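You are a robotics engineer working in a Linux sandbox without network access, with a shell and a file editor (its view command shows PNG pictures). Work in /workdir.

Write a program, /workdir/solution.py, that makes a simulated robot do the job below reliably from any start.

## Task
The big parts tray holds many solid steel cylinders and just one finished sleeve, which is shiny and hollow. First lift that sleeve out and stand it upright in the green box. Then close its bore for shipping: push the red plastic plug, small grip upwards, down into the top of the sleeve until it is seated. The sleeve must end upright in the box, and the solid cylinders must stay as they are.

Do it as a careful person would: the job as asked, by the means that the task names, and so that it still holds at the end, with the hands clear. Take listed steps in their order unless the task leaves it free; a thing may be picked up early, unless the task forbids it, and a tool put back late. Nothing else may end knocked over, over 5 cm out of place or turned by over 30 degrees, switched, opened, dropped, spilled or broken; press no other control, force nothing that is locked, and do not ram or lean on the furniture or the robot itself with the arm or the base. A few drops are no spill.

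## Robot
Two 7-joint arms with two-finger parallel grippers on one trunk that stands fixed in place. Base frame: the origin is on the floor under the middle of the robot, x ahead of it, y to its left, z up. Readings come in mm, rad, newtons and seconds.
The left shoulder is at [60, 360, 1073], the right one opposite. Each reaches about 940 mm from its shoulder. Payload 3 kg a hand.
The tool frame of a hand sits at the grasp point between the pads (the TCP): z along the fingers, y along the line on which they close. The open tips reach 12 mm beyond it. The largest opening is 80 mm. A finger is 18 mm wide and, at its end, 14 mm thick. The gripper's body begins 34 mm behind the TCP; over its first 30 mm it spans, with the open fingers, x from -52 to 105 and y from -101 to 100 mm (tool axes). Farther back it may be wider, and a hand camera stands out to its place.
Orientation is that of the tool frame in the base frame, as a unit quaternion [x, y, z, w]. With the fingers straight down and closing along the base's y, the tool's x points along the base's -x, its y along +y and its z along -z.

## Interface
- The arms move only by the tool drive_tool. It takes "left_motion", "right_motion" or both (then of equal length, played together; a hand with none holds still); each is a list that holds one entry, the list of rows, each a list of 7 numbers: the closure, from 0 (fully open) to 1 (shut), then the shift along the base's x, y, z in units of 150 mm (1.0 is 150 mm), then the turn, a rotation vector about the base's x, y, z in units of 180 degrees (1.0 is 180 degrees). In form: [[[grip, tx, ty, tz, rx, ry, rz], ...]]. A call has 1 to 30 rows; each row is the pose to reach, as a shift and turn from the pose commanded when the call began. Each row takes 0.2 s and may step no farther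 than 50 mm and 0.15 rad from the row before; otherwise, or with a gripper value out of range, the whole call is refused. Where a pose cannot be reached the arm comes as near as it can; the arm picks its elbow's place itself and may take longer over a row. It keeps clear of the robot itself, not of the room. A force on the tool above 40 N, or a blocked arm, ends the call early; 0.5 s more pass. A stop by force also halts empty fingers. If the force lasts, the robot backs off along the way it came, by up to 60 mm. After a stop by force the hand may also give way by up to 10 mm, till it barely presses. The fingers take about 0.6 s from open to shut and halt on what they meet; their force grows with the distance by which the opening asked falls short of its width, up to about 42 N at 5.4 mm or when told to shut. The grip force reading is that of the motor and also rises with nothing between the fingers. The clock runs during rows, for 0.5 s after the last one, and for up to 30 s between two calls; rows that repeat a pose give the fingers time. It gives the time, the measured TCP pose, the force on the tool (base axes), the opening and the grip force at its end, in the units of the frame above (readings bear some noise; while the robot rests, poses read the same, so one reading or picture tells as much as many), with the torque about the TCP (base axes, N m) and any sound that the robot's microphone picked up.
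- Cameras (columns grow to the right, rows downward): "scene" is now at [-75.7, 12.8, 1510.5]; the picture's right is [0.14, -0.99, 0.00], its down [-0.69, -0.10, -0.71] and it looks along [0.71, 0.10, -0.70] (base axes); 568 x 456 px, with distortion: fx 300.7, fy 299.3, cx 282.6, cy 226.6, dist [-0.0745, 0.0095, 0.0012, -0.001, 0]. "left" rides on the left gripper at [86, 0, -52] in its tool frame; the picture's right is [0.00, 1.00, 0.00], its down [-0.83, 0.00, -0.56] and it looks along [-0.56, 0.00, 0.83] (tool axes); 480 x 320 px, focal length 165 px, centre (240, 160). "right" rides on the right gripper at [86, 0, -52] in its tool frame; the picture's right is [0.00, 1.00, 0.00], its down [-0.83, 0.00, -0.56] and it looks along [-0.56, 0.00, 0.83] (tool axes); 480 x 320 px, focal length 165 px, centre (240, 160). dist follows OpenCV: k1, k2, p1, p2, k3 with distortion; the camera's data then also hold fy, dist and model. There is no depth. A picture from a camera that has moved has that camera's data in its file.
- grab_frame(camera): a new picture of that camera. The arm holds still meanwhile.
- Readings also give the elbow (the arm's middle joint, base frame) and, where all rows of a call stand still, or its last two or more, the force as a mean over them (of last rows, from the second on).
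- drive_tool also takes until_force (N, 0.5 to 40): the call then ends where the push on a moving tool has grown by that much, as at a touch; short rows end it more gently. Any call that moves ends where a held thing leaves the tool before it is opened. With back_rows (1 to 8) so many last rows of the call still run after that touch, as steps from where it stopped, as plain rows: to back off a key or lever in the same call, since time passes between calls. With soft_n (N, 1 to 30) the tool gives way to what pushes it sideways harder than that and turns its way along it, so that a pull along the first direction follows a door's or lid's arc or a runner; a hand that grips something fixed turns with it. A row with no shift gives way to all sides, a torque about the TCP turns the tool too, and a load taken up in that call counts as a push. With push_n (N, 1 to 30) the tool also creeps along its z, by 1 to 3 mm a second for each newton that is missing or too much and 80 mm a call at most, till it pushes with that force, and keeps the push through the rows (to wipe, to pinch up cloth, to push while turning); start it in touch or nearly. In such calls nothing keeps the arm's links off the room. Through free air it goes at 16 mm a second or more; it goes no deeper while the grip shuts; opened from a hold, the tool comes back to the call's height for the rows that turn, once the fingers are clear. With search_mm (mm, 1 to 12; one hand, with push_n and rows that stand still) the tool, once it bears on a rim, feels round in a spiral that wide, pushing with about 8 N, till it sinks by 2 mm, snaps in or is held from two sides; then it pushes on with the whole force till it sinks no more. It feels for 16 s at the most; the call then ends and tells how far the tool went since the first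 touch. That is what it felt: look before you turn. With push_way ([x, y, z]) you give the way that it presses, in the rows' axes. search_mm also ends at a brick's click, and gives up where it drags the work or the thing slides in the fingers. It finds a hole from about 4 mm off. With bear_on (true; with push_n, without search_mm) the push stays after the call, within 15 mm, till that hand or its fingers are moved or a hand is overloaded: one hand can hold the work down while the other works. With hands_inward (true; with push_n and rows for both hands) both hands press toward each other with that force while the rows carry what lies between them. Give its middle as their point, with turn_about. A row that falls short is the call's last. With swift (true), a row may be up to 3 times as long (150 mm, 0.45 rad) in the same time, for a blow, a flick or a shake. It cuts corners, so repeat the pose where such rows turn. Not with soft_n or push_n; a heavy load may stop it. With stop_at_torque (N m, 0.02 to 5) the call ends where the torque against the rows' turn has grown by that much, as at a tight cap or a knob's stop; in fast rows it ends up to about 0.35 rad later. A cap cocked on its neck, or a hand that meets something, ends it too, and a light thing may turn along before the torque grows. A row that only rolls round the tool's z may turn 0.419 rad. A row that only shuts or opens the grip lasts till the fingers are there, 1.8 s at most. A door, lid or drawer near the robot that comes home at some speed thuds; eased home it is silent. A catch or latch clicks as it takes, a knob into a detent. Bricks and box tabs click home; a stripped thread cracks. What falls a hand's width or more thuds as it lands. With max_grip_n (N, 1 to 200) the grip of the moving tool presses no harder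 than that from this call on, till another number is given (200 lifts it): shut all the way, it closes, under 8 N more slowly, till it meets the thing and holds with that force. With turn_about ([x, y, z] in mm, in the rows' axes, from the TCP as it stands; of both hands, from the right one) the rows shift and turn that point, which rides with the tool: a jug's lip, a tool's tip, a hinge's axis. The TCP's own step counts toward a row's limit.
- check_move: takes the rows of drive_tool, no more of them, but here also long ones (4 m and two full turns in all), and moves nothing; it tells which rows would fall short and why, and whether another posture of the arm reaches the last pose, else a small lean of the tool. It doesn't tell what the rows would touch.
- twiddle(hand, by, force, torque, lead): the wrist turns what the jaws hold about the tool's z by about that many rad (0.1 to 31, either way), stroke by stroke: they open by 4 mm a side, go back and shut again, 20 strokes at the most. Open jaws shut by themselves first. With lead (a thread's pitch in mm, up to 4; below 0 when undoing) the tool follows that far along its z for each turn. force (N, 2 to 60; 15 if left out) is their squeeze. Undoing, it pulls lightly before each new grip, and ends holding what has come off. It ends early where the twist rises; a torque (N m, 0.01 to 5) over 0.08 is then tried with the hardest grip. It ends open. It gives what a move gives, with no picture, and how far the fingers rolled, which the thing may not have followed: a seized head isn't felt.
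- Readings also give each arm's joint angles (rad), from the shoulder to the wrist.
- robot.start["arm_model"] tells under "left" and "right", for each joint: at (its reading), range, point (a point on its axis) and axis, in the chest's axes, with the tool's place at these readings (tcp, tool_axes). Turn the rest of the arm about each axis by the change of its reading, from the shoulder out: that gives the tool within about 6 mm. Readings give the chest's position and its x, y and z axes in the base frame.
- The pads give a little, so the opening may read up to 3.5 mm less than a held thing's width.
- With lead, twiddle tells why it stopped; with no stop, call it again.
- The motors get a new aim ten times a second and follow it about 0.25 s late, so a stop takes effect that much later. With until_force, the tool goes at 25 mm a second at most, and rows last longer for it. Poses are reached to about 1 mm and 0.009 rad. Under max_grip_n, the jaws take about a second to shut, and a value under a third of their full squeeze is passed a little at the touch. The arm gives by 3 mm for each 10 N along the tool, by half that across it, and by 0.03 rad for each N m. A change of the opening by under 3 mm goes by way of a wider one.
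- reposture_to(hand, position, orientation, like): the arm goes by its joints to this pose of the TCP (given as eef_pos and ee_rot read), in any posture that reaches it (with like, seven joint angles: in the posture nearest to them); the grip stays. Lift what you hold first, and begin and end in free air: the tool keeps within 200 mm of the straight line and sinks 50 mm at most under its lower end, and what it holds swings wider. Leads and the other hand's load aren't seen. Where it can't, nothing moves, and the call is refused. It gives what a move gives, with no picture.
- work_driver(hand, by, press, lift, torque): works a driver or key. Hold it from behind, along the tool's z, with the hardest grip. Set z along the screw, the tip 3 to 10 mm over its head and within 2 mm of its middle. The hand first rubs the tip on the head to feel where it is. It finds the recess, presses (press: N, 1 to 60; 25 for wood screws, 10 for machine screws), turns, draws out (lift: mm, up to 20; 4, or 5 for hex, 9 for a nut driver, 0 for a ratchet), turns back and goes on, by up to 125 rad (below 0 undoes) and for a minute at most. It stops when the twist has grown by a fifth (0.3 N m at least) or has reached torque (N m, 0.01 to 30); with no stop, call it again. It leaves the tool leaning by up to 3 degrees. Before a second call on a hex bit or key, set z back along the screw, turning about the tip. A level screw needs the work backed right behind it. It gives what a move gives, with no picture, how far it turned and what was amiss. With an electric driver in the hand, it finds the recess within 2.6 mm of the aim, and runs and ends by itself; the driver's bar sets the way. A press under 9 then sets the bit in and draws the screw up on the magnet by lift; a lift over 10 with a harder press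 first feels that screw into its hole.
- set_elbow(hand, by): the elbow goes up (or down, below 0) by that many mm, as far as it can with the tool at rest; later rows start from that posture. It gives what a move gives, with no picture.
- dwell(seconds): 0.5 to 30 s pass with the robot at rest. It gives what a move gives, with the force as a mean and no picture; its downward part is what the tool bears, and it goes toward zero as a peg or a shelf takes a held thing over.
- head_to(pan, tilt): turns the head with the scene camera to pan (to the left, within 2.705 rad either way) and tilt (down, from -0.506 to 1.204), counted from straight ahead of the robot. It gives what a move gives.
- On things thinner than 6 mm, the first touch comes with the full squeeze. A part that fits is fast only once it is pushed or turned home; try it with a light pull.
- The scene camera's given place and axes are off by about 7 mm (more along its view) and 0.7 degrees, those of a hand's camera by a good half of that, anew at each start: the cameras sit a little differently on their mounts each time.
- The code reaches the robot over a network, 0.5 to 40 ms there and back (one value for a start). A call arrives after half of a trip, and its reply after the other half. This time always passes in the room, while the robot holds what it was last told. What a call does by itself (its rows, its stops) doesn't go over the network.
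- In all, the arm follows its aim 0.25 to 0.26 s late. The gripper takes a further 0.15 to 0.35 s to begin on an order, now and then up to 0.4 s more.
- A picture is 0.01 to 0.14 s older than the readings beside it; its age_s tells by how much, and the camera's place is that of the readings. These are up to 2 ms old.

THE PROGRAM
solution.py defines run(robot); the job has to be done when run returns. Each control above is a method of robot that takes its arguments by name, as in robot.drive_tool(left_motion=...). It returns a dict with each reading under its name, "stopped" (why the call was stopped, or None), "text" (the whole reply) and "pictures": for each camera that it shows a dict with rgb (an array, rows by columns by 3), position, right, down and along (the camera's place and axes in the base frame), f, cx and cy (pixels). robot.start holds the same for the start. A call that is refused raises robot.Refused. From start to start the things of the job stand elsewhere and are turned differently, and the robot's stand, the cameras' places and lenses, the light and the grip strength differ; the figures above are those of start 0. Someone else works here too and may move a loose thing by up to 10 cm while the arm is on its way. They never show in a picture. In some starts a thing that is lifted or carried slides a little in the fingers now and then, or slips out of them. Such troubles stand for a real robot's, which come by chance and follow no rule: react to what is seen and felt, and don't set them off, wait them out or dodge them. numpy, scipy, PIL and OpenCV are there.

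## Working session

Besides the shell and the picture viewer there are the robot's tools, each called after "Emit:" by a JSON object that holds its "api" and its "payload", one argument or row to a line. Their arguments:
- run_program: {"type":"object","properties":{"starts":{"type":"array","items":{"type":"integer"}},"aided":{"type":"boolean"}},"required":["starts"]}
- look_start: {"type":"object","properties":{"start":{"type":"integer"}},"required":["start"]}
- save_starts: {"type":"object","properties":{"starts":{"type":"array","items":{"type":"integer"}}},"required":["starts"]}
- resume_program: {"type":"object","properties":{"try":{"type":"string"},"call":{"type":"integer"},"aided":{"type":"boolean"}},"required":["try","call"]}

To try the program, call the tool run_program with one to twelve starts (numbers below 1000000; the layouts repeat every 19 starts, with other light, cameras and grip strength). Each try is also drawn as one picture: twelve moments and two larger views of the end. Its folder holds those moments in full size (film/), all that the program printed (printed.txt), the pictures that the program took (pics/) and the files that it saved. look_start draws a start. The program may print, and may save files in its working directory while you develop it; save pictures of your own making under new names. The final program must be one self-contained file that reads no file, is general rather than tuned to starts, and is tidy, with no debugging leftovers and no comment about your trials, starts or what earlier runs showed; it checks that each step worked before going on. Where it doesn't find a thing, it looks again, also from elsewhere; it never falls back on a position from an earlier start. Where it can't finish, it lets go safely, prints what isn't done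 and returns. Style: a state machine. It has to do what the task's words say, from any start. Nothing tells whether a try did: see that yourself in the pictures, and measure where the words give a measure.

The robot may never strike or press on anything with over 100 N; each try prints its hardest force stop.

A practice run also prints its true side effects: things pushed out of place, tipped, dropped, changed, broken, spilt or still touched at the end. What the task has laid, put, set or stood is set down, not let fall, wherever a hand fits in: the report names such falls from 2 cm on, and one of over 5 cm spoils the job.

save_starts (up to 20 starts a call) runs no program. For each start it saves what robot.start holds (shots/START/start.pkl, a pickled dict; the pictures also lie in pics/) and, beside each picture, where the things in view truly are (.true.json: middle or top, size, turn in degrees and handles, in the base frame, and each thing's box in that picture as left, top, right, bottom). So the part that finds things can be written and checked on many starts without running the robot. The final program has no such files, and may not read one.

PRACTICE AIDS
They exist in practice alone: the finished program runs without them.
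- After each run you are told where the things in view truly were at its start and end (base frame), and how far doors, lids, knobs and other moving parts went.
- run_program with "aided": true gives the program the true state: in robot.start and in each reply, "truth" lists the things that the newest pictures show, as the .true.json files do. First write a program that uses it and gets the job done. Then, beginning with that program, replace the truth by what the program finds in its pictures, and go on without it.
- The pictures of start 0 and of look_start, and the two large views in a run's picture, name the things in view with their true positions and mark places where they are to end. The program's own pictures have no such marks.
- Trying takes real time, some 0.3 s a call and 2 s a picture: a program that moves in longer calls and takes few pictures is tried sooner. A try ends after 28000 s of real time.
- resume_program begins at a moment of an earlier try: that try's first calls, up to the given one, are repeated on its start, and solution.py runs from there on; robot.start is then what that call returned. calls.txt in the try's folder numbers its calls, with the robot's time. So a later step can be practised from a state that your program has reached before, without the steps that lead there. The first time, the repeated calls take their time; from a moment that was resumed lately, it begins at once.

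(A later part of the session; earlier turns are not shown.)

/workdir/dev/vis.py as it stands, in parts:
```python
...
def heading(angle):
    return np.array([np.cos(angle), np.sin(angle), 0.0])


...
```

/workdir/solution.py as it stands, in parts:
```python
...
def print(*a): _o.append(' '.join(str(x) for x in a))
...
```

View /workdir/pics/a.png

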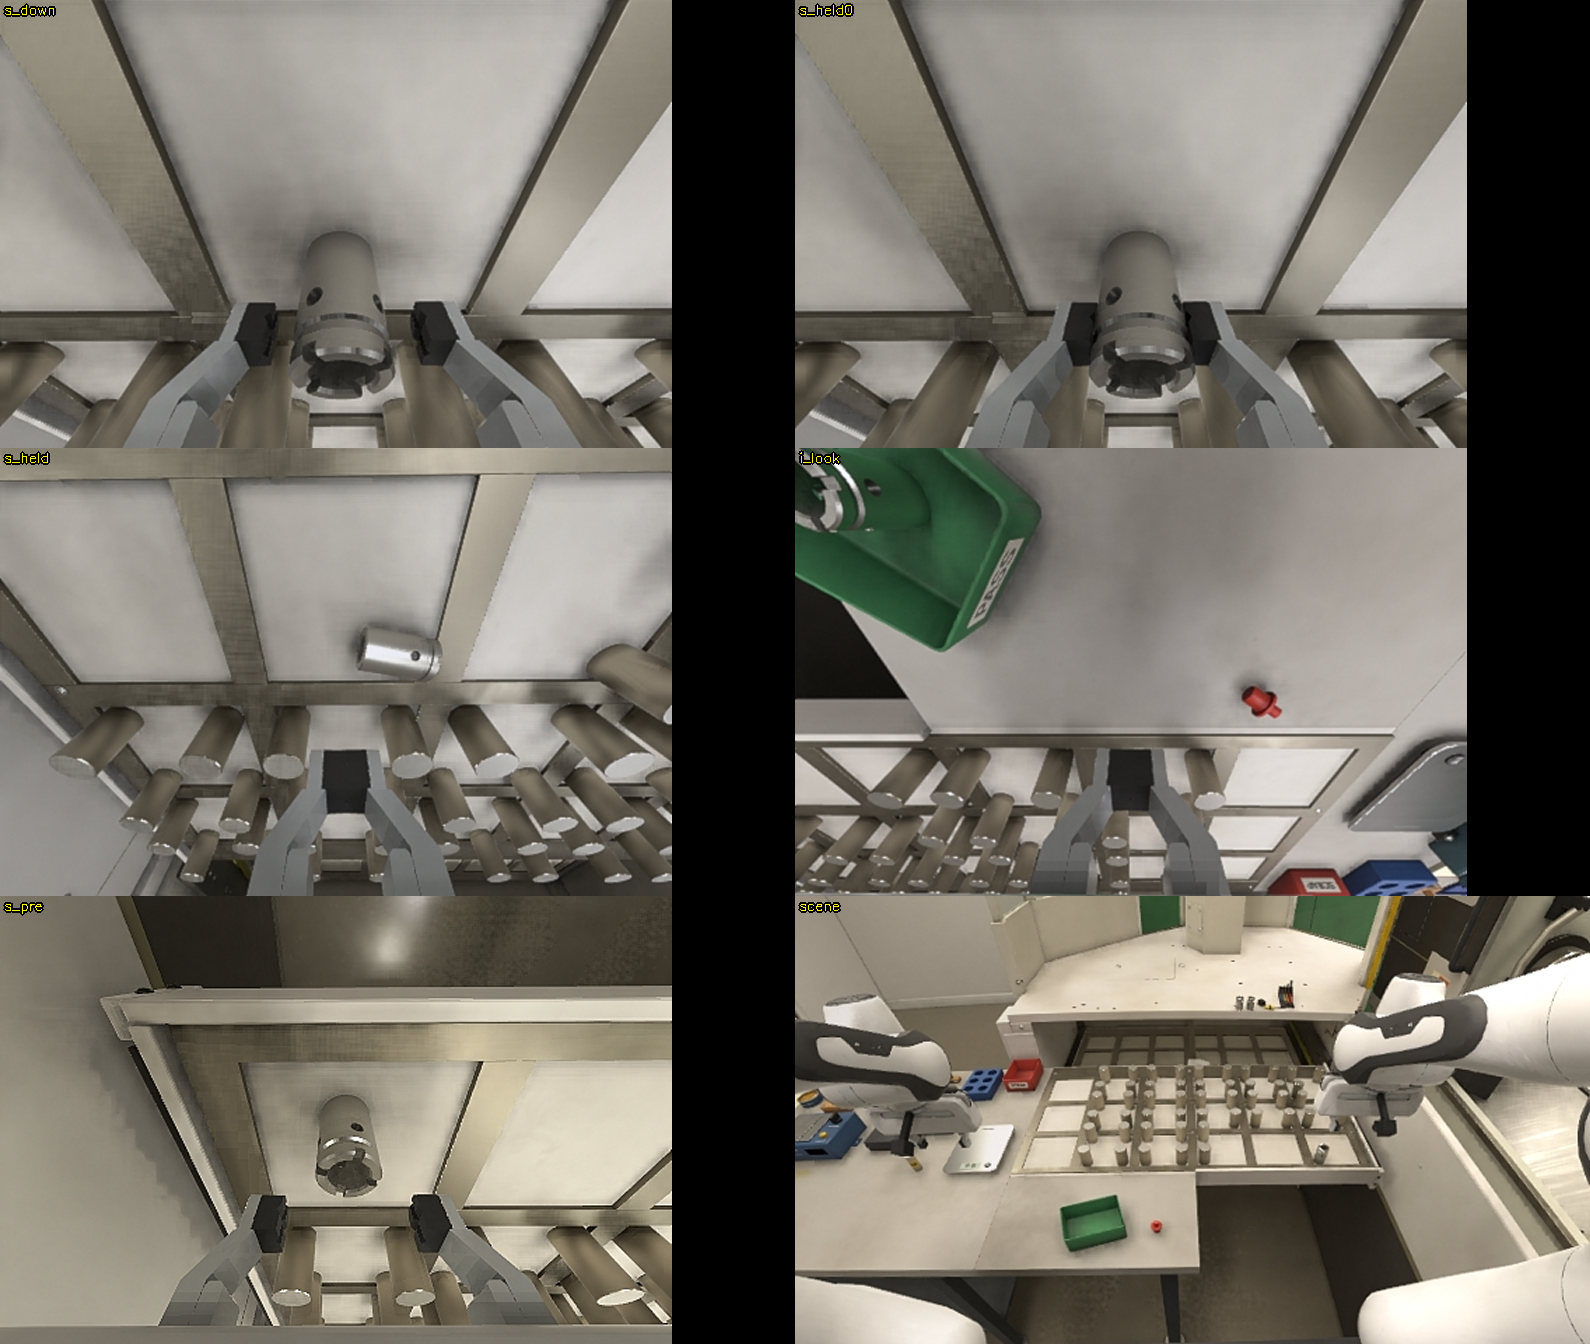

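```bash
cd /workdir/dev; cat > mot.py <<'E'

FINGERS_DOWN = Rotation.from_quat([0, 1, 0, 0])


def tool_rotation(yaw, lean=0.0, roll=0.0):
    """Fingers down, leaned toward the heading `yaw`, then rolled about that heading."""
    return Rotation.from_euler("ZXY", [yaw, roll, -lean]) * FINGERS_DOWN


class Arm:
    """One arm, moved in straight lines to poses given as a place and (yaw, lean, roll)."""

    def __init__(self, robot, side):
        self.robot, self.side, self.reading = robot, side, robot.start
        self.shoulder = np.add(robot.start["chest position"], robot.start["arm_model"][side]["point"][0])
        across = self.rot.apply([0, 1, 0])
        self.angles = np.array([np.arctan2(-across[0], across[1]), 0.0, 0.0])
        self.width = 80.0
        self.mounts = []

    @property
    def pos(self):
        return np.array(self.reading[self.side + "_eef_pos"])

    @property
    def rot(self):
        return Rotation.from_quat(self.reading[self.side + "_ee_rot"])

    @property
    def opening(self):
        return self.reading[self.side + "_opening"]

    def bearing(self, point):
        return np.arctan2(point[1] - self.shoulder[1], point[0] - self.shoulder[0])

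    def rows(self, poses):
        return [[1 - self.width / 80, *(pos - self.pos) / 150,
                 *(tool_rotation(*angles) * self.rot.inv()).as_rotvec() / np.pi] for pos, angles in poses]

    def drive(self, rows, **options):
        self.reading = self.robot.drive_tool(**{self.side + "_motion": [rows]}, **options)
        return not self.reading["stopped"]

    def move(self, pos=None, angles=None, step=35.0, **options):
        """Returns False if something stopped the move."""
        pos = self.pos if pos is None else np.asarray(pos, float)
        angles = self.angles if angles is None else np.asarray(angles, float)
        start, first = self.pos, self.angles
        count = int(1 + max(np.linalg.norm(pos - start) / step, np.abs(angles - first).sum() / 0.12))
        poses = [(start + (pos - start) * k, first + (angles - first) * k) for k in np.arange(1, count + 1) / count]
        for index in range(0, count, 22):
            part = poses[index:index + 22]
            done = self.drive(self.rows(part + part[-1:]), **options)
            self.angles = min((first, *(a for _, a in part)),
                              key=lambda a: (tool_rotation(*a) * self.rot.inv()).magnitude())
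            if not done:
                return False
        self.angles = angles
        return True

    def set_fingers(self, width):
        self.width = width
        self.drive([[1 - width / 80, 0, 0, 0, 0, 0, 0]] * 5)
E
cat vis.py mot.py > ../solution.py; cat >> ../solution.py <<'E'
def run(robot):
    a=Arm(robot,'left');D=np.radians
    a.set_fingers(30)
    P=np.array([460,270,860.])
    print(robot.check_move(left_motion=[a.rows([(P,(0,0,0))])])['text'])
    for k in range(3):
        a.move(P+[0,0,0.] if k else P);print(np.round(a.pos-P,1))
    for lean in (0,10,20,30,40,-30,-45,-60,-70,-80):
        yaw=D(-15) if lean>=0 else D(80)
        a.move(P,(yaw,D(lean),0))
        a.move(P-[0,0,65],step=15,until_force=5) and a.move(P-[0,0,125],step=4,until_force=4)
        print(lean,np.round(a.pos-[0,0,735],1),np.round(np.degrees((tool_rotation(yaw,D(lean))*a.rot.inv()).magnitude()),1),a.reading['left_joint angles'],(a.reading['stopped'] or '')[20:70])
        a.move(P,(yaw,D(lean),0))
    robot.grab_frame(camera='scene')
    for roll in (15,25):
        a.move(P,(0,0,D(roll)))
        a.move(P-[0,0,65],step=15,until_force=5) and a.move(P-[0,0,125],step=4,until_force=4)
        print('roll',roll,np.round(a.pos-[0,0,735],1));a.move(P)
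E
```

```text
(no output)
```

Emit:
{"api": "run_program", "payload": {
  "starts": [0],
  "aided": true
}}

```text
start 0: the program crashed; ended at 38 s after 21 calls; force stops 1, the hardest at 40 N; side effects: none; picture: runs/006_start0/film.png
truly, at the start (base frame, mm): turned sleeve middle [690.0, -233.0, 769.0], turned -88.0 degrees; pass box top [529.0, 46.0, 739.0], turned 106.0 degrees; bore plug middle [351.0, 190.0, 753.0], turned 3.0 degrees; sleeve bore top [690.0, -233.0, 780.0], turned -172.0 degrees; steel blank middle [667.0, 169.0, 765.0], turned 123.0 degrees; steel blank middle [666.0, 99.0, 765.0], turned 153.0 degrees; steel blank middle [667.0, 277.0, 765.0], turned -68.0 degrees; steel blank middle [774.0, 169.0, 765.0], turned -58.0 degrees; steel blank middle [775.0, 99.0, 765.0], turned -33.0 degrees; steel blank middle [666.0, -10.0, 765.0], turned -166.0 degrees; steel blank middle [774.0, 278.0, 765.0], turned -100.0 degrees; parts box middle [529.0, 46.0, 762.0], turned 106.0 degrees; steel blank middle [667.0, -79.0, 765.0], turned 84.0 degrees; steel blank middle [840.0, 170.0, 765.0], turned 119.0 degrees; steel blank middle [841.0, 99.0, 765.0], turned -144.0 degrees; steel blank middle [775.0, -10.0, 765.0], turned 91.0 degrees
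truly, at the end (base frame, mm): turned sleeve middle [690.0, -233.0, 769.0], turned -88.0 degrees; pass box top [529.0, 46.0, 739.0], turned 106.0 degrees; bore plug middle [351.0, 190.0, 753.0], turned 3.0 degrees; sleeve bore top [690.0, -233.0, 780.0], turned -172.0 degrees; steel blank middle [667.0, 277.0, 765.0], turned -68.0 degrees; steel blank middle [667.0, 169.0, 765.0], turned 123.0 degrees; parts box middle [529.0, 46.0, 762.0], turned 106.0 degrees; steel blank middle [666.0, 99.0, 765.0], turned 153.0 degrees; steel blank middle [774.0, 278.0, 765.0], turned -100.0 degrees; steel blank middle [667.0, -79.0, 765.0], turned 84.0 degrees; steel blank middle [774.0, 169.0, 765.0], turned -58.0 degrees; steel blank middle [841.0, -259.0, 765.0], turned 130.0 degrees; steel blank middle [841.0, -367.0, 765.0], turned -89.0 degrees; steel blank middle [666.0, -10.0, 765.0], turned -166.0 degrees; steel blank middle [842.0, -188.0, 765.0], turned 5.0 degrees; steel blank middle [775.0, 99.0, 765.0], turned -33.0 degrees
truly, parts that move: parts scale tare button slides from 0 (shut) to 2 (open) mm: -0 at the start, -0 to -0 on the way, -0 at the end
every row is in reach
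[ 1.8 -2.4 -0.9]
[-0.5  0.9  0.2]
[-0.5  0.9  0.1]
0 [459.4 267.6  12.7] 0.1 [0.215, 0.415, 0.007, 2.63, -0.028, 0.096, -0.014] eft hand): the force on the tool changed by as muc
10 [458.9 269.9  13.5] 0.2 [0.185, 0.447, 0.04, 2.714, 0.045, -0.194, -0.086] eft hand): the force on the tool changed by as muc
20 [459.7 269.7  14.5] 0.2 [0.016, 0.532, 0.229, 2.756, 0.195, -0.492, -0.257] eft hand): the force on the tool passed its limit 
Traceback (most recent call last):
  File "solution.py", line 222, in run
    a.move(P-[0,0,65],step=15,until_force=5) and a.move(P-[0,0,125],step=4,until_force=4)
                                                 ~~~~~~^^^^^^^^^^^^^^^^^^^^^^^^^^^^^^^^^^
  File "solution.py", line 201, in move
    done = self.drive(self.rows(part + part[-1:]), **options)
  File "solution.py", line 189, in drive
    self.reading = self.robot.drive_tool(**{self.side + "_motion": [rows]}, **options)
                   ~~~~~~~~~~~~~~~~~~~~~^^^^^^^^^^^^^^^^^^^^^^^^^^^^^^^^^^^^^^^^^^^^^^
Refused: row 1 steps farther than a row can; nothing moved
```

```bash
cd /workdir/dev; python3 - <<'E'
s=open('mot.py').read()
a=s.index('    def rows(');b=s.index('    def set_fingers')
s=s[:a]+'''    def rows(self, poses):
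        return [[1 - self.width / 80, *(pos - self.pos) / 150, *(rot * self.rot.inv()).as_rotvec() / np.pi]
                for pos, rot in poses]

    def drive(self, rows, **options):
        self.reading = self.robot.drive_tool(**{self.side + "_motion": [rows]}, **options)
        return not self.reading["stopped"]

    def move(self, pos=None, angles=None, step=35.0, **options):
        """Returns False if something stopped the move."""
        pos = self.pos if pos is None else np.asarray(pos, float)
        angles = self.angles if angles is None else np.asarray(angles, float)
        for _ in range(8):
            slack = (self.rot * tool_rotation(*self.angles).inv()).as_rotvec()
            turn = np.abs(angles - self.angles).sum() + np.linalg.norm(slack)
            count = int(1 + max(np.linalg.norm(pos - self.pos) / step, turn / 0.12))
            shares = np.arange(1, min(count, 22) + 1) / count
            way = [self.angles + (angles - self.angles) * k for k in shares]
            poses = [(self.pos + (pos - self.pos) * k, Rotation.from_rotvec(slack * (1 - k)) * tool_rotation(*a))
                     for k, a in zip(shares, way)]
            done = self.drive(self.rows(poses + poses[-1:]), **options)
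            if not done:
                self.angles = min([self.angles] + way, key=lambda a: (tool_rotation(*a) * self.rot.inv()).magnitude())
                return False
            self.angles = way[-1]
            if shares[-1] == 1:
                return True
        return False

'''+s[b:]
open('mot.py','w').write(s)
E
cat vis.py mot.py > ../solution.py; cat >> ../solution.py <<'E'
def run(robot):
    a=Arm(robot,'left');D=np.radians
    a.set_fingers(30)
    def rep(n,P,ang): print(n,np.round(a.pos-P,1),np.round(a.pos[2]-735,1),np.round(np.degrees((tool_rotation(*ang)*a.rot.inv()).magnitude()),1),np.round(a.reading['left_joint angles'],2),(a.reading['stopped'] or '')[28:70],[k for k in a.reading if 'short' in k or 'note' in k])
    for lean,roll in ((25,0),(32,0),(0,15),(0,25),(-30,0),(-45,0),(-60,0),(-70,0),(-80,0)):
        P=np.array([640,360,860.]) if lean>=0 else np.array([520,330,860.])
        ang=(D(0) if lean>=0 else D(80),D(lean),D(roll))
        a.move(P,ang)
        a.move(P-[0,0,55],step=15,until_force=5) and a.move(P-[0,0,125],step=2.5,until_force=4)
        rep((lean,roll),P,ang)
        a.move(P,ang)
    robot.grab_frame(camera='scene')
    P=np.array([600,360,950.]);a.move(P,(0,0,0));rep('back',P,(0,0,0))
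    Q=np.array([930,360,950.]);a.move(Q);rep('far',Q,(0,0,0));print(a.reading['text'][-300:])
    a.move(P);rep('back',P,(0,0,0))
E
```

```text
(no output)
```

Emit:
{"api": "run_program", "payload": {
  "starts": [18],
  "aided": true
}}

```text
start 18: the program ran to its end; ended at 115 s after 46 calls; force stops 0; side effects: none; picture: runs/007_start18/film.png
truly, at the start (base frame, mm): turned sleeve middle [792.0, -361.0, 764.0], turned 59.0 degrees; pass box top [631.0, 133.0, 739.0], turned 120.0 degrees; bore plug middle [479.0, 172.0, 753.0], turned 52.0 degrees; sleeve bore top [792.0, -361.0, 775.0], turned -25.0 degrees; steel blank middle [767.0, 169.0, 765.0], turned 123.0 degrees; parts box middle [631.0, 133.0, 762.0], turned 120.0 degrees; steel blank middle [767.0, 277.0, 765.0], turned -68.0 degrees; steel blank middle [766.0, 99.0, 765.0], turned 153.0 degrees; steel blank middle [874.0, 169.0, 765.0], turned -58.0 degrees; steel blank middle [874.0, 278.0, 765.0], turned -100.0 degrees; steel blank middle [875.0, 99.0, 765.0], turned -33.0 degrees; steel blank middle [766.0, -10.0, 765.0], turned -166.0 degrees; steel blank middle [940.0, 170.0, 765.0], turned 119.0 degrees; steel blank middle [940.0, 276.0, 765.0], turned 49.0 degrees; steel blank middle [941.0, 99.0, 765.0], turned -144.0 degrees; steel blank middle [875.0, -10.0, 765.0], turned 91.0 degrees
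truly, at the end (base frame, mm): turned sleeve middle [792.0, -361.0, 764.0], turned 59.0 degrees; pass box top [631.0, 133.0, 739.0], turned 120.0 degrees; bore plug middle [479.0, 172.0, 753.0], turned 52.0 degrees; sleeve bore top [792.0, -361.0, 775.0], turned -25.0 degrees; steel blank middle [767.0, 277.0, 765.0], turned -68.0 degrees; parts box middle [631.0, 133.0, 762.0], turned 120.0 degrees; steel blank middle [767.0, 169.0, 765.0], turned 123.0 degrees; parts scale tare button middle [749.0, 575.0, 754.0], slid to -0.0 (shut 0.0, open 2.0); steel blank middle [874.0, 278.0, 765.0], turned -100.0 degrees; steel blank middle [766.0, 99.0, 765.0], turned 153.0 degrees; steel blank middle [874.0, 169.0, 765.0], turned -58.0 degrees; steel blank middle [940.0, 276.0, 765.0], turned 49.0 degrees; parts scale middle [835.0, 630.0, 744.0], turned -90.0 degrees; steel blank middle [875.0, 99.0, 765.0], turned -33.0 degrees; steel blank middle [940.0, 170.0, 765.0], turned 119.0 degrees; steel blank middle [766.0, -10.0, 765.0], turned -166.0 degrees
truly, parts that move: parts scale tare button slides from 0 (shut) to 2 (open) mm: -0 at the start, -0 to -0 on the way, -0 at the end
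(25, 0) [  -0.2   -2.7 -109.9] 15.1 0.2 [ 0.02  0.69 -0.02  2.28 -0.04 -0.26  0.05] : the force on the tool changed by as much []
(32, 0) [  -0.8    0.2 -109.8] 15.2 0.2 [ 0.02  0.74 -0.03  2.3  -0.04 -0.46  0.04] : the force on the tool changed by as much []
(0, 15) [   0.5   -1.1 -105.3] 19.7 0.1 [ 0.4   0.7  -0.35  2.05 -0.08  0.46  0.2 ] ): the force on the tool changed by as muc []
(0, 25) [-1.000e-01  0.000e+00 -1.015e+02] 23.5 0.1 [ 0.52  0.73 -0.44  2.02 -0.28  0.54  0.41] ): the force on the tool changed by as muc []
(-30, 0) [   0.     2.1 -109.7] 15.3 0.3 [ 0.25  0.54 -0.28  2.3   1.08  0.76  0.44] : the force on the tool changed by as much []
(-45, 0) [-1.0e-01  8.0e-01 -1.1e+02] 15.0 0.1 [ 0.15  0.62 -0.29  2.21  1.13  1.06  0.33] : the force on the tool changed by as much []
(-60, 0) [   1.2   -0.8 -102.4] 22.6 0.2 [ 0.04  0.71 -0.28  2.1   1.15  1.35  0.28] ): the force on the tool changed by as muc []
(-70, 0) [  0.8  -0.8 -91.8] 33.2 0.2 [-0.03  0.76 -0.26  2.04  1.15  1.52  0.26] ): the force on the tool changed by as muc []
(-80, 0) [ -1.6   0.6 -81.4] 43.6 0.1 [-0.1   0.83 -0.24  1.97  1.16  1.7   0.24] ): the force on the tool changed by as muc []
back [-0.6 -0.6  0.4] 215.4 0.3 [ 0.3   0.14 -0.3   2.23  0.06  0.77 -0.05]  []
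far [-67.5  -0.1   0.6] 215.6 0.2 [ 0.06  1.2  -0.24  0.47  0.22  1.48 -0.04]  []
ght_joint angles: [0.03, -0.332, 0.0, 2.428, 0.0, 1.045, 0.03]
right_elbow: [36.6, -361.3, 1399.0]
left joints allow a turn about the tool's z of: [3.665, -2.094]
chest position: [0.2, 0.1, 1073.0]
chest axes: [[1.0, 0.0, 0.0], [0.0, 1.0, -0.0001], [0.0, 0.0001, 1.0]]
head pan, tilt: [-0.161, 0.963]
back [-1.9  1.3 -3.9] 211.1 0.0 [ 0.52  0.16 -0.53  2.24  0.12  0.76 -0.09]  []
```

```bash
cd /workdir; ls; ls dev runs; cat dev/vis.py; cat dev/mot.py
```

```text
dev
pics
runs
shots
solution.py
start0
summ.py
dev:
aided.py
events.py
lib.py
mont.py
mot.py
mounts.pkl
pads.py
pads2.py
t1.py
t2.py
t3.py
t4.py
vis.py

runs:
002_start0
003_start0
004_start1
004_start11
004_start12
004_start14
004_start17
004_start3
004_start5
004_start9
005_start21
005_start23
005_start25
005_start26
005_start27
005_start29
005_start30
005_start32
005_start34
005_start35
005_start37
005_start38
006_start0
007_start18
import cv2
import numpy as np
from scipy.ndimage import map_coordinates
from scipy.optimize import least_squares, minimize
from scipy.spatial.transform import Rotation

UP = np.array([0.0, 0.0, 1.0])
BENCH_Z = 735.0
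PAD = np.array([[x, y, z] for x in (-9.0, 9.0) for y in (0.0, 8.6) for z in (-5.6, 9.3)])


def unit(v):
    return np.asarray(v, float) / np.linalg.norm(v)


def heading(angle):
    return np.array([np.cos(angle), np.sin(angle), 0.0])


def peak(score):
    """Column and row of the highest value, to a fraction of a pixel."""
    row, col = np.unravel_index(np.argmax(score[1:-1, 1:-1]), np.subtract(score.shape, 2))
    place = []
    for index, (a, b, c) in ((col, score[row + 1, col:col + 3]), (row, score[row:row + 3, col + 1])):
        place.append(index + 1 + np.clip((c - a) / (2 * max(2 * b - a - c, 1e-9)), -0.5, 0.5))
    return np.array(place)


def measure_mount(view, hand_pos, hand_rot, opening):
    """Shift and roll of a hand camera on its mount, from the outline of the two black pads."""
    pads = [(hand_pos + hand_rot.apply((PAD + [0, opening / 2, 0]) * [1, side, 1]) - view.origin) @ view.axes.T
            for side in (-1, 1)]
    grey = cv2.GaussianBlur(view.grey, (0, 0), 0.6) + 5
    steps = np.linspace(0.1, 0.9, 7)[:, None, None]
    probes = []
    for pad in pads:
        flat = pad[:, :2] / pad[:, 2:]
        col, row = np.int32(view.centre + view.focal * flat.mean(axis=0))
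        black = cv2.blur(grey, (13, 19))[row - 16:row + 17, col - 18:col + 19].min()
        corners = pad[cv2.convexHull(flat.astype(np.float32), returnPoints=False)[:, 0]]
        ends = np.roll(corners, -1, axis=0)
        edges = ends[:, :2] / ends[:, 2:] - corners[:, :2] / corners[:, 2:]
        normals = edges[:, ::-1] * [1, -1] / np.linalg.norm(edges, axis=1, keepdims=True)
        probes.append((np.clip(grey / black - 1.1, 0, 1), corners + steps * (ends - corners), normals))

    def contrast(error, reach):
        total = 0.0
        for light, points, normals in probes:
            local = (points - error[:3]) @ Rotation.from_rotvec([0, 0, error[3] / 50]).as_matrix()
            pixels = view.centre + view.focal * local[..., :2] / local[..., 2:]
            for sign in (1, -1):
                probe = pixels + sign * reach * normals
                total += sign * map_coordinates(light, [probe[..., 1], probe[..., 0]], order=1).mean()
        return total / 2

    error = max((np.array([x, y, z, 0.0]) for x in range(-8, 9, 2) for y in range(-8, 9, 2) for z in (-6, 0, 6)),
                key=lambda e: contrast(e, 4.0))
    for reach in (3.0, 1.3):
        error = minimize(lambda e: -contrast(e, reach), error, method="Nelder-Mead",
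                         options={"initial_simplex": error + np.eye(5, 4), "xatol": 0.02, "fatol": 1e-4}).x
    return contrast(error, 3.0), error


class View:
    """One picture, white balanced and free of distortion, with its camera's geometry."""

    def __init__(self, picture, mount=None):
        self.axes = np.array([picture["right"], picture["down"], picture["along"]], float)
        self.origin = np.array(picture["position"], float)
        if mount is not None:
            self.origin += mount[:3] @ self.axes
            self.axes = Rotation.from_rotvec([0, 0, mount[3] / 50]).as_matrix().T @ self.axes
        self.focal = np.array([picture["f"], picture.get("fy", picture["f"])])
        self.centre = np.array([picture["cx"], picture["cy"]])
        rgb = picture["rgb"].astype(np.float32)
        if "dist" in picture:
            matrix = np.diag([*self.focal, 1.0])
            matrix[:2, 2] = self.centre
            rgb = cv2.undistort(rgb, matrix, np.array(picture["dist"], float))
        high, low = rgb.max(axis=2), rgb.min(axis=2)
        pale = rgb[(high < 1.35 * low) & (low > 50) & (high < 250)]
        if len(pale) > 500:
            rgb = rgb / np.median(pale / pale.mean(axis=1, keepdims=True), axis=0)
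        self.rgb = rgb
        self.grey = rgb.mean(axis=2)

    def project(self, points):
        local = (np.asarray(points) - self.origin) @ self.axes.T
        return self.centre + self.focal * local[..., :2] / np.maximum(local[..., 2:], 1.0)

    def on_level(self, pixel, z):
        ray = np.append((pixel - self.centre) / self.focal, 1.0) @ self.axes
        return self.origin + ray * (z - self.origin[2]) / min(ray[2], -1e-6)

    def scale(self, point):
        """Pixels to the millimetre at that point."""
        return self.focal[0] / max((point - self.origin) @ self.axes[2], 1.0)

    def sample(self, image, points):
        """The image's values at points of the room; not a number outside the picture."""
        pixels = self.project(points).astype(np.float32)
        return cv2.remap(image, pixels[..., 0], pixels[..., 1], cv2.INTER_LINEAR, borderValue=np.nan)


def circle(centre, axis, radius, count=24):
    u = unit(np.cross(axis, [0.3, 0.8, 0.52]))
    angles = np.linspace(0, 2 * np.pi, count, endpoint=False)[:, None]
    return centre + radius * (np.cos(angles) * u + np.sin(angles) * np.cross(axis, u))


def outline_gap(view, parts, pixels):
    """How far pixels lie outside the outline of a body made of convex parts."""
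    gaps = []
    for part in parts:
        hull = view.project(part)
        hull = hull[cv2.convexHull(hull.astype(np.float32), returnPoints=False)[:, 0]]
        edges = np.roll(hull, -1, axis=0) - hull
        normals = edges[:, ::-1] * [1, -1] / (np.linalg.norm(edges, axis=1, keepdims=True) + 1e-9)
        gaps.append((pixels @ normals.T - (hull * normals).sum(axis=1)).max(axis=1))
    return np.min(gaps, axis=0)


def patches(view, colour):
    """Area, middle and outline pixels of each red or green patch, largest first."""
    r, g, b = np.moveaxis(cv2.GaussianBlur(view.rgb, (0, 0), 0.5), 2, 0)
    if colour == "red":
        strength, mask = r - b, (r > 1.6 * g + 8) & (r > 1.6 * b + 8)
    else:
        strength, mask = g - r, (g > 1.25 * r + 4) & (g > 1.1 * b + 2)
    count, labels, stats, middles = cv2.connectedComponentsWithStats(mask.astype(np.uint8))
    found = []
    for k in 1 + np.argsort(-stats[1:, 4])[:10]:
        if stats[k, 4] < 12:
            break
        own = (labels == k).astype(np.uint8)
        corner = np.maximum(stats[k, :2] - 5, 0)
        window = np.s_[corner[1]:corner[1] + stats[k, 3] + 10, corner[0]:corner[0] + stats[k, 2] + 10]
        near = cv2.dilate(own[window], np.ones((5, 5)))
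        full = cv2.dilate(strength[window] * own[window], np.ones((7, 7)))
        level = cv2.resize(near * strength[window] / np.maximum(full, 15), None, fx=3, fy=3)
        contours = cv2.findContours((level > 0.45).astype(np.uint8), cv2.RETR_EXTERNAL, cv2.CHAIN_APPROX_NONE)[0]
        if not contours:
            continue
        outline = (max(contours, key=len)[:, 0] - 1) / 3 + corner
        outline = outline[::1 + len(outline) // 200]
        inside = np.all((outline > 2) & (outline < np.array(own.shape[::-1]) - 3), axis=1)
        found.append((stats[k, 4], middles[k], outline[inside]))
    return found

FINGERS_DOWN = Rotation.from_quat([0, 1, 0, 0])


def tool_rotation(yaw, lean=0.0, roll=0.0):
    """Fingers down, leaned toward the heading `yaw`, then rolled about that heading."""
    return Rotation.from_euler("ZXY", [yaw, roll, -lean]) * FINGERS_DOWN


class Arm:
    """One arm, moved in straight lines to poses given as a place and (yaw, lean, roll)."""

    def __init__(self, robot, side):
        self.robot, self.side, self.reading = robot, side, robot.start
        self.shoulder = np.add(robot.start["chest position"], robot.start["arm_model"][side]["point"][0])
        across = self.rot.apply([0, 1, 0])
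        self.angles = np.array([np.arctan2(-across[0], across[1]), 0.0, 0.0])
        self.width = 80.0
        self.mounts = []

    @property
    def pos(self):
        return np.array(self.reading[self.side + "_eef_pos"])

    @property
    def rot(self):
        return Rotation.from_quat(self.reading[self.side + "_ee_rot"])

    @property
    def opening(self):
        return self.reading[self.side + "_opening"]

    def bearing(self, point):
        return np.arctan2(point[1] - self.shoulder[1], point[0] - self.shoulder[0])

    def rows(self, poses):
        return [[1 - self.width / 80, *(pos - self.pos) / 150, *(rot * self.rot.inv()).as_rotvec() / np.pi]
                for pos, rot in poses]

    def drive(self, rows, **options):
        self.reading = self.robot.drive_tool(**{self.side + "_motion": [rows]}, **options)
        return not self.reading["stopped"]

    def move(self, pos=None, angles=None, step=35.0, **options):
        """Returns False if something stopped the move."""
        pos = self.pos if pos is None else np.asarray(pos, float)
        angles = self.angles if angles is None else np.asarray(angles, float)
        for _ in range(8):
            slack = (self.rot * tool_rotation(*self.angles).inv()).as_rotvec()
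            turn = np.abs(angles - self.angles).sum() + np.linalg.norm(slack)
            count = int(1 + max(np.linalg.norm(pos - self.pos) / step, turn / 0.12))
            shares = np.arange(1, min(count, 22) + 1) / count
            way = [self.angles + (angles - self.angles) * k for k in shares]
            poses = [(self.pos + (pos - self.pos) * k, Rotation.from_rotvec(slack * (1 - k)) * tool_rotation(*a))
                     for k, a in zip(shares, way)]
            done = self.drive(self.rows(poses + poses[-1:]), **options)
            if not done:
                self.angles = min([self.angles] + way, key=lambda a: (tool_rotation(*a) * self.rot.inv()).magnitude())
                return False
            self.angles = way[-1]
            if shares[-1] == 1:
                return True
        return False

    def set_fingers(self, width):
        self.width = width
        self.drive([[1 - width / 80, 0, 0, 0, 0, 0, 0]] * 5)
```

```bash
cd /workdir/dev; cat aided.py; cat lib.py; cat t2.py; cat t4.py; cat t1.py
```

```text
import numpy as np, pickle
from scipy.spatial.transform import Rotation as Rot
_o=[]
def print(*a): _o.append(' '.join(str(x) for x in a))
DOWN=Rot.from_quat([0,1,0,0])
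SH={'left':np.array([60,360,1073.]),'right':np.array([60,-360,1073.])}
def ori(yaw=0,lean=0):
    return Rot.from_euler('z',yaw,degrees=True)*Rot.from_euler('y',-lean,degrees=True)*DOWN
def V(*a): return np.array(a,float)
class B:
    def __init__(s,robot):
        s.robot=robot;s.r=robot.start;s.log=[]
        s.cmd={h:s.pose(h) for h in SH};s.g={h:0. for h in SH}
        s.truth={}
        s.upd(robot.start)
        s.log.append(dict(tag='start',r=robot.start,pictures=robot.start['pictures'],truth=robot.start['truth']))
    def upd(s,r):
        for t in r.get('truth',[]): s.truth[t['name']]=t
    def pose(s,h): return np.array(s.r[h+'_eef_pos']),Rot.from_quat(s.r[h+'_ee_rot'])
    def go(s,h,p=None,R=None,op=None,step=35,settle=1,tag='',**kw):
        p0,R0=s.cmd[h]
        p=p0 if p is None else np.array(p,float);R=R0 if R is None else R
        if op is not None: s.g[h]=1-op/80
        d=p-p0;w=(R*R0.inv()).as_rotvec()
        n=int(max(1,np.ceil(np.linalg.norm(d)/step),np.ceil(np.linalg.norm(w)/.12)))
        n=min(n,30-settle)
        rows=[[s.g[h],*(d*k/n/150),*(w*k/n/np.pi)] for k in range(1,n+1)]
        rows+=[rows[-1]]*settle
        r=s.robot.drive_tool(**{h+'_motion':[rows]},**kw);s.r=r;s.upd(r)
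        m=s.pose(h)
        s.cmd[h]=m if (r['stopped'] or kw.get('push_n') or np.linalg.norm(m[0]-p)>5) else (p,R)
        extra={k:v for k,v in r.items() if not k.startswith(('left_','right_','chest','head','text','truth','pictures','clock','stopped','left joints','right joints'))}
        print(f"{r['clock']:5.1f} {tag:10s}",h,np.round(p,1),'err',np.round(m[0]-p,1),round(np.degrees((m[1]*R.inv()).magnitude()),2),'F',r[h+'_wrist_force'],'op',r[h+'_opening'],r[h+'_grip_force'],r['stopped'],extra)
        return r
    def pic(s,h,tag):
        r=s.robot.grab_frame(camera=h);s.upd(r)
        s.log.append(dict(tag=tag,cam=h,r={k:v for k,v in s.r.items() if k not in('pictures','truth')},pictures=r['pictures'],truth=r['truth']))
        print('   pic',tag,[(t['name'][-6:],t['centre'],t['tilt']) for t in r['truth'] if t['name'] in('turned sleeve','bore plug','parts box')])
    def T(s,n): return np.array(s.truth[n]['centre'])
def need_lean(h,p):
    r=np.hypot(*(p-SH[h])[:2])
    for a in range(0,35,3):
        t=np.radians(a)
        if np.hypot(r-88*np.cos(t)-207*np.sin(t),p[2]+207*np.cos(t)-88*np.sin(t)-1073)<700: return a
    return 35
def az(h,p): return np.degrees(np.arctan2(*(p-SH[h])[1::-1]))
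def run(robot):
    b=B(robot)
    try: job(b)
    finally:
        pickle.dump(b.log,open('log.pkl','wb'));open('out.txt','w').write('\n'.join(_o)+'\n')
def job(b):
    b.go('left',[480,480,1030],ori(),tag='park')
    b.pic('scene','scene')
    b.go('right',[640,-280,980],ori(),tag='survey');b.pic('right','survey')
    for it in range(4):
        s=b.T('turned sleeve')+[0,0,29];bx=b.T('parts box')
        lean=max(need_lean('right',s),need_lean('right',bx+[0,0,25]))
        yaw=az('right',s) if lean else 0
        R=ori(yaw,lean); u=V(np.cos(np.radians(yaw)),np.sin(np.radians(yaw)),0)
        b.go('right',s+[0,0,80]+u*(40 if not lean else 0),R,tag='look');b.pic('right','s_look')
        if np.linalg.norm(b.T('turned sleeve')+[0,0,29]-s)>3: continue
        b.go('right',s+[0,0,25],R,op=56,tag='pre',settle=3);b.pic('right','s_pre')
        if np.linalg.norm(b.T('turned sleeve')+[0,0,29]-s)>3: continue
        b.go('right',s+[0,0,-14],R,step=12,tag='down');b.pic('right','s_down')
        b.go('right',op=0,settle=4,tag='close');b.pic('right','s_held0')
        b.go('right',[s[0],s[1],865],step=15,tag='lift',settle=3);b.pic('right','s_held')
        if b.r['right_opening']>28: break
        b.go('right',op=80)
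    else: return
    for it in range(3):
        bx=b.T('parts box')
        R=ori(az('right',bx) if lean else 0,lean)
        b.go('right',[bx[0],bx[1],865],R,step=25,tag='carry',settle=3);b.pic('right','b_over')
        if b.r['right_opening']<28: b.pic('scene','lost');return
        if np.linalg.norm(b.T('parts box')-bx)<3: break
    b.go('right',[bx[0],bx[1],795],step=15,tag='lower');b.pic('right','b_low')
    b.go('right',[bx[0],bx[1],775],step=3,until_force=5,tag='touch');b.pic('right','b_touch')
    b.go('right',op=54,settle=4,tag='open')
    b.go('right',[bx[0],bx[1],860],step=20,tag='up');b.pic('right','b_after')
    b.go('right',[500,-300,980],ori(),op=80,tag='park')
    for it in range(4):
        p=b.T('bore plug')+[0,0,18]
        if b.truth['bore plug']['tilt']>10: return
        b.go('left',p+[20,0,110],ori(),op=80,tag='look');b.pic('left','p_look')
        if np.linalg.norm(b.T('bore plug')+[0,0,18]-p)>3: continue
        b.go('left',p+[0,0,35],op=40,tag='pre',settle=3);b.pic('left','p_pre')
        if np.linalg.norm(b.T('bore plug')+[0,0,18]-p)>3: continue
        b.go('left',p+[0,0,-1],step=12,tag='down');b.pic('left','p_down')
        b.go('left',op=0,settle=4,tag='close');b.pic('left','p_held0')
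        b.go('left',[p[0],p[1],870],step=15,tag='lift',settle=3);b.pic('left','p_held')
        if b.r['left_opening']>5: break
    else: return
    for it in range(3):
        s=b.T('turned sleeve')+[0,0,29]
        b.go('left',[s[0]+30,s[1],880],step=25,tag='carry',settle=3);b.pic('left','i_look')
        if b.r['left_opening']<5: b.pic('scene','lost');return
        if np.linalg.norm(b.T('turned sleeve')+[0,0,29]-s)>3: continue
        b.go('left',[s[0],s[1],s[2]+45],step=15,tag='pre',settle=3);b.pic('left','i_pre')
        if np.linalg.norm(b.T('turned sleeve')+[0,0,29]-s)<3: break
    e=b.T('turned sleeve')-b.T('bore plug');e[2]=0
    b.go('left',b.cmd['left'][0]+e,tag='align',settle=2);b.pic('left','i_aligned')
    b.go('left',b.cmd['left'][0]+[0,0,-35],step=2,until_force=4,tag='touch');b.pic('left','i_touch')
    for f in (12,):
        b.go('left',push_n=f,settle=6,tag='push%d'%f);b.pic('left','i_push')
    b.go('left',op=40,settle=4,tag='open');b.pic('left','i_open')
    b.go('left',b.cmd['left'][0]+[0,0,45],step=15,tag='up');b.pic('left','i_after')
    b.go('left',b.cmd['left'][0]+[-30,0,100],op=80,tag='up')
import pickle,cv2,numpy as np,glob
def load(run): return pickle.load(open(f'{run}/log.pkl','rb'))
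def sheet(items,out,cols=3,sc=1.0,crop=None):
    ims=[]
    for name,rgb in items:
        im=np.ascontiguousarray(rgb[...,::-1]) if rgb.ndim==3 else cv2.cvtColor(rgb,cv2.COLOR_GRAY2BGR)
        if crop: im=im[crop[1]:crop[3],crop[0]:crop[2]]
        im=cv2.resize(im,None,fx=sc,fy=sc,interpolation=cv2.INTER_CUBIC)
        cv2.putText(im,str(name),(4,14),0,.45,(0,0,0),3);cv2.putText(im,str(name),(4,14),0,.45,(0,255,255),1)
        ims.append(im)
    h=max(i.shape[0] for i in ims);w=max(i.shape[1] for i in ims)
    ims=[cv2.copyMakeBorder(i,0,h-i.shape[0],0,w-i.shape[1],0) for i in ims]
    while len(ims)%cols: ims.append(ims[0]*0)
    cv2.imwrite(out,np.vstack([np.hstack(ims[i:i+cols]) for i in range(0,len(ims),cols)]))
from scipy.spatial.transform import Rotation
def hand(e,h): r=e['r'];return np.array(r[h+'_eef_pos']),Rotation.from_quat(r[h+'_ee_rot']),r[h+'_opening']
def tru(e,n):
    for t in e['truth']:
        if t['name']==n: return t
from lib import *
from vis import *
M=pickle.load(open('mounts.pkl','rb'))
obs=[]
for r in sorted(glob.glob('../runs/00[345]*')):
    for e in load(r):
        if e['tag'] in('p_pre',):
            v=View(e['pictures']['left'],M[r,'left']);t=tru(e,'bore plug');f=np.array(t['centre'])-[0,0,18]
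            px=v.project(f+[0,0,18]);P=patches(v,'red');p=min(P,key=lambda p:np.linalg.norm(p[1]-px))
            if np.linalg.norm(px-[240,180])<30: obs.append((v,f,p[2][::2]))
def parts(f,q):
    return [np.vstack([circle(f+UP*z,UP,r) for z,r in pr]) for pr in([(0,q[0]),(18,q[1])],[(18,q[2]),(q[3],q[2])],[(20,q[4]),(36,q[4])])]
def res(x):
    return np.concatenate([outline_gap(v,parts(f+[*x[5+2*i:7+2*i],0],x),p) for i,(v,f,p) in enumerate(obs)])
x=least_squares(res,np.r_[10,10.7,15,21,5.5,np.zeros(2*len(obs))],loss='soft_l1',diff_step=None,max_nfev=15)
print(x.x[:5],np.std(x.fun));E=x.x[5:].reshape(-1,2);print(E.mean(0),E.std(0),np.abs(E).max(0))
from lib import *
from vis import *
M=pickle.load(open('mounts.pkl','rb'))
runs=sorted(glob.glob('../runs/00[345]*'))
def handmask(v,pos,rot,op):
    m=np.zeros(v.grey.shape,np.uint8)
    for s in(-1,1):
        pts=np.array([[x,s*(op/2+y),z] for x in(-11,11) for y,z in((-1,12),(15,12),(-1,-8),(8,-36),(36,-36))])
        cv2.fillConvexPoly(m,cv2.convexHull(np.int32(v.project(pos+rot.apply(pts)))),1)
    m[292:]=1
    return m
def smap(v,m,c,half,z,res=1.5):
    a=np.arange(-half,half,res);X,Y=np.meshgrid(a,a,indexing='ij');P=np.stack([X+c[0],Y+c[1],0*X+z],-1)
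    L=np.log(v.grey+10);L[m>0]=np.nan
    O=v.sample(L,P);O=cv2.GaussianBlur(O,(0,0),1.5/res)
    W=v.sample((v.rgb[...,0]-v.rgb[...,2])/(v.grey+10),P);W=cv2.GaussianBlur(W,(0,0),5/res)
    def at(r,t): return cv2.warpAffine(O,np.float32([[1,0,r*np.sin(t)/res],[0,1,r*np.cos(t)/res]]),O.shape[::-1],flags=cv2.INTER_LINEAR|cv2.WARP_INVERSE_MAP,borderValue=np.nan)
    T=np.arange(16)*np.pi/8
    D=np.array([(at(14,t)+at(16.5,t))/2-at(7.5,t) for t in T])
    D2=(D+np.roll(D,1,0))/2
    S=np.sort(D2,0)[:8].mean(0);S[np.isnan(D).any(0)]=np.nan
    return P,np.nan_to_num(S,nan=-1),W,O
if __name__=='__main__':
  it=[]
  for tag in('start','survey','s_look','s_pre'):
    R=[]
    for r in runs:
        e=[e for e in load(r) if e['tag']==tag][0]
        v=View(e['pictures']['right'],M[r,'right']);c=np.array(tru(e,'turned sleeve')['centre'])+[0,0,29]
        P,S,W,O=smap(v,handmask(v,*hand(e,'right')),(800,-200) if tag[1]!='_' else c,400 if tag[1]!='_' else 150,795)
        S=S-4*np.nan_to_num(np.clip(W-.04,0,1))
        S[P[...,0]<600]=-1
        d=np.linalg.norm((P-c)[...,:2],axis=-1);St=np.where(d<8,S,-2);Sf=np.where(d>15,S,-2)
        i=np.unravel_index(St.argmax(),S.shape);j=np.unravel_index(Sf.argmax(),S.shape)
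        R.append([St[i],Sf[j],W[i],W[j],*(P[i]-c)[:2],*P[j][:2]])
    R=np.array(R);np.set_printoptions(linewidth=200,suppress=True,precision=2);print(tag);print(R.T[:4]);print(R[:,4:6].mean(0),R[:,4:6].std(0));print(R.T[6:].round())
from lib import *
from vis import *
runs=sorted(glob.glob('../runs/00[345]*'));M={};sp=[]
for r in runs:
    L=load(r)
    for h in('left','right'):
        out=[]
        for e in L:
            if h in e['pictures'] and e['tag'] in('start','survey','s_look','p_look','p_pre'):
                q,s=measure_mount(View(e['pictures'][h]),*hand(e,h));out.append([q,*s])
        out=np.array(out);M[r,h]=np.median(out,0)[1:];sp.append(out[:,1:]-M[r,h])
        if np.ptp(out,axis=0)[1:].max()>.8 or out[:,0].min()<.6: print(r[-7:],h[0],np.round(out[:,0],2),np.round(M[r,h],2),np.round(np.ptp(out,axis=0)[1:],2))
A=np.array(list(M.values()));print(A.mean(0),A.std(0),np.vstack(sp).std(0))
pickle.dump(M,open('mounts.pkl','wb'))
```

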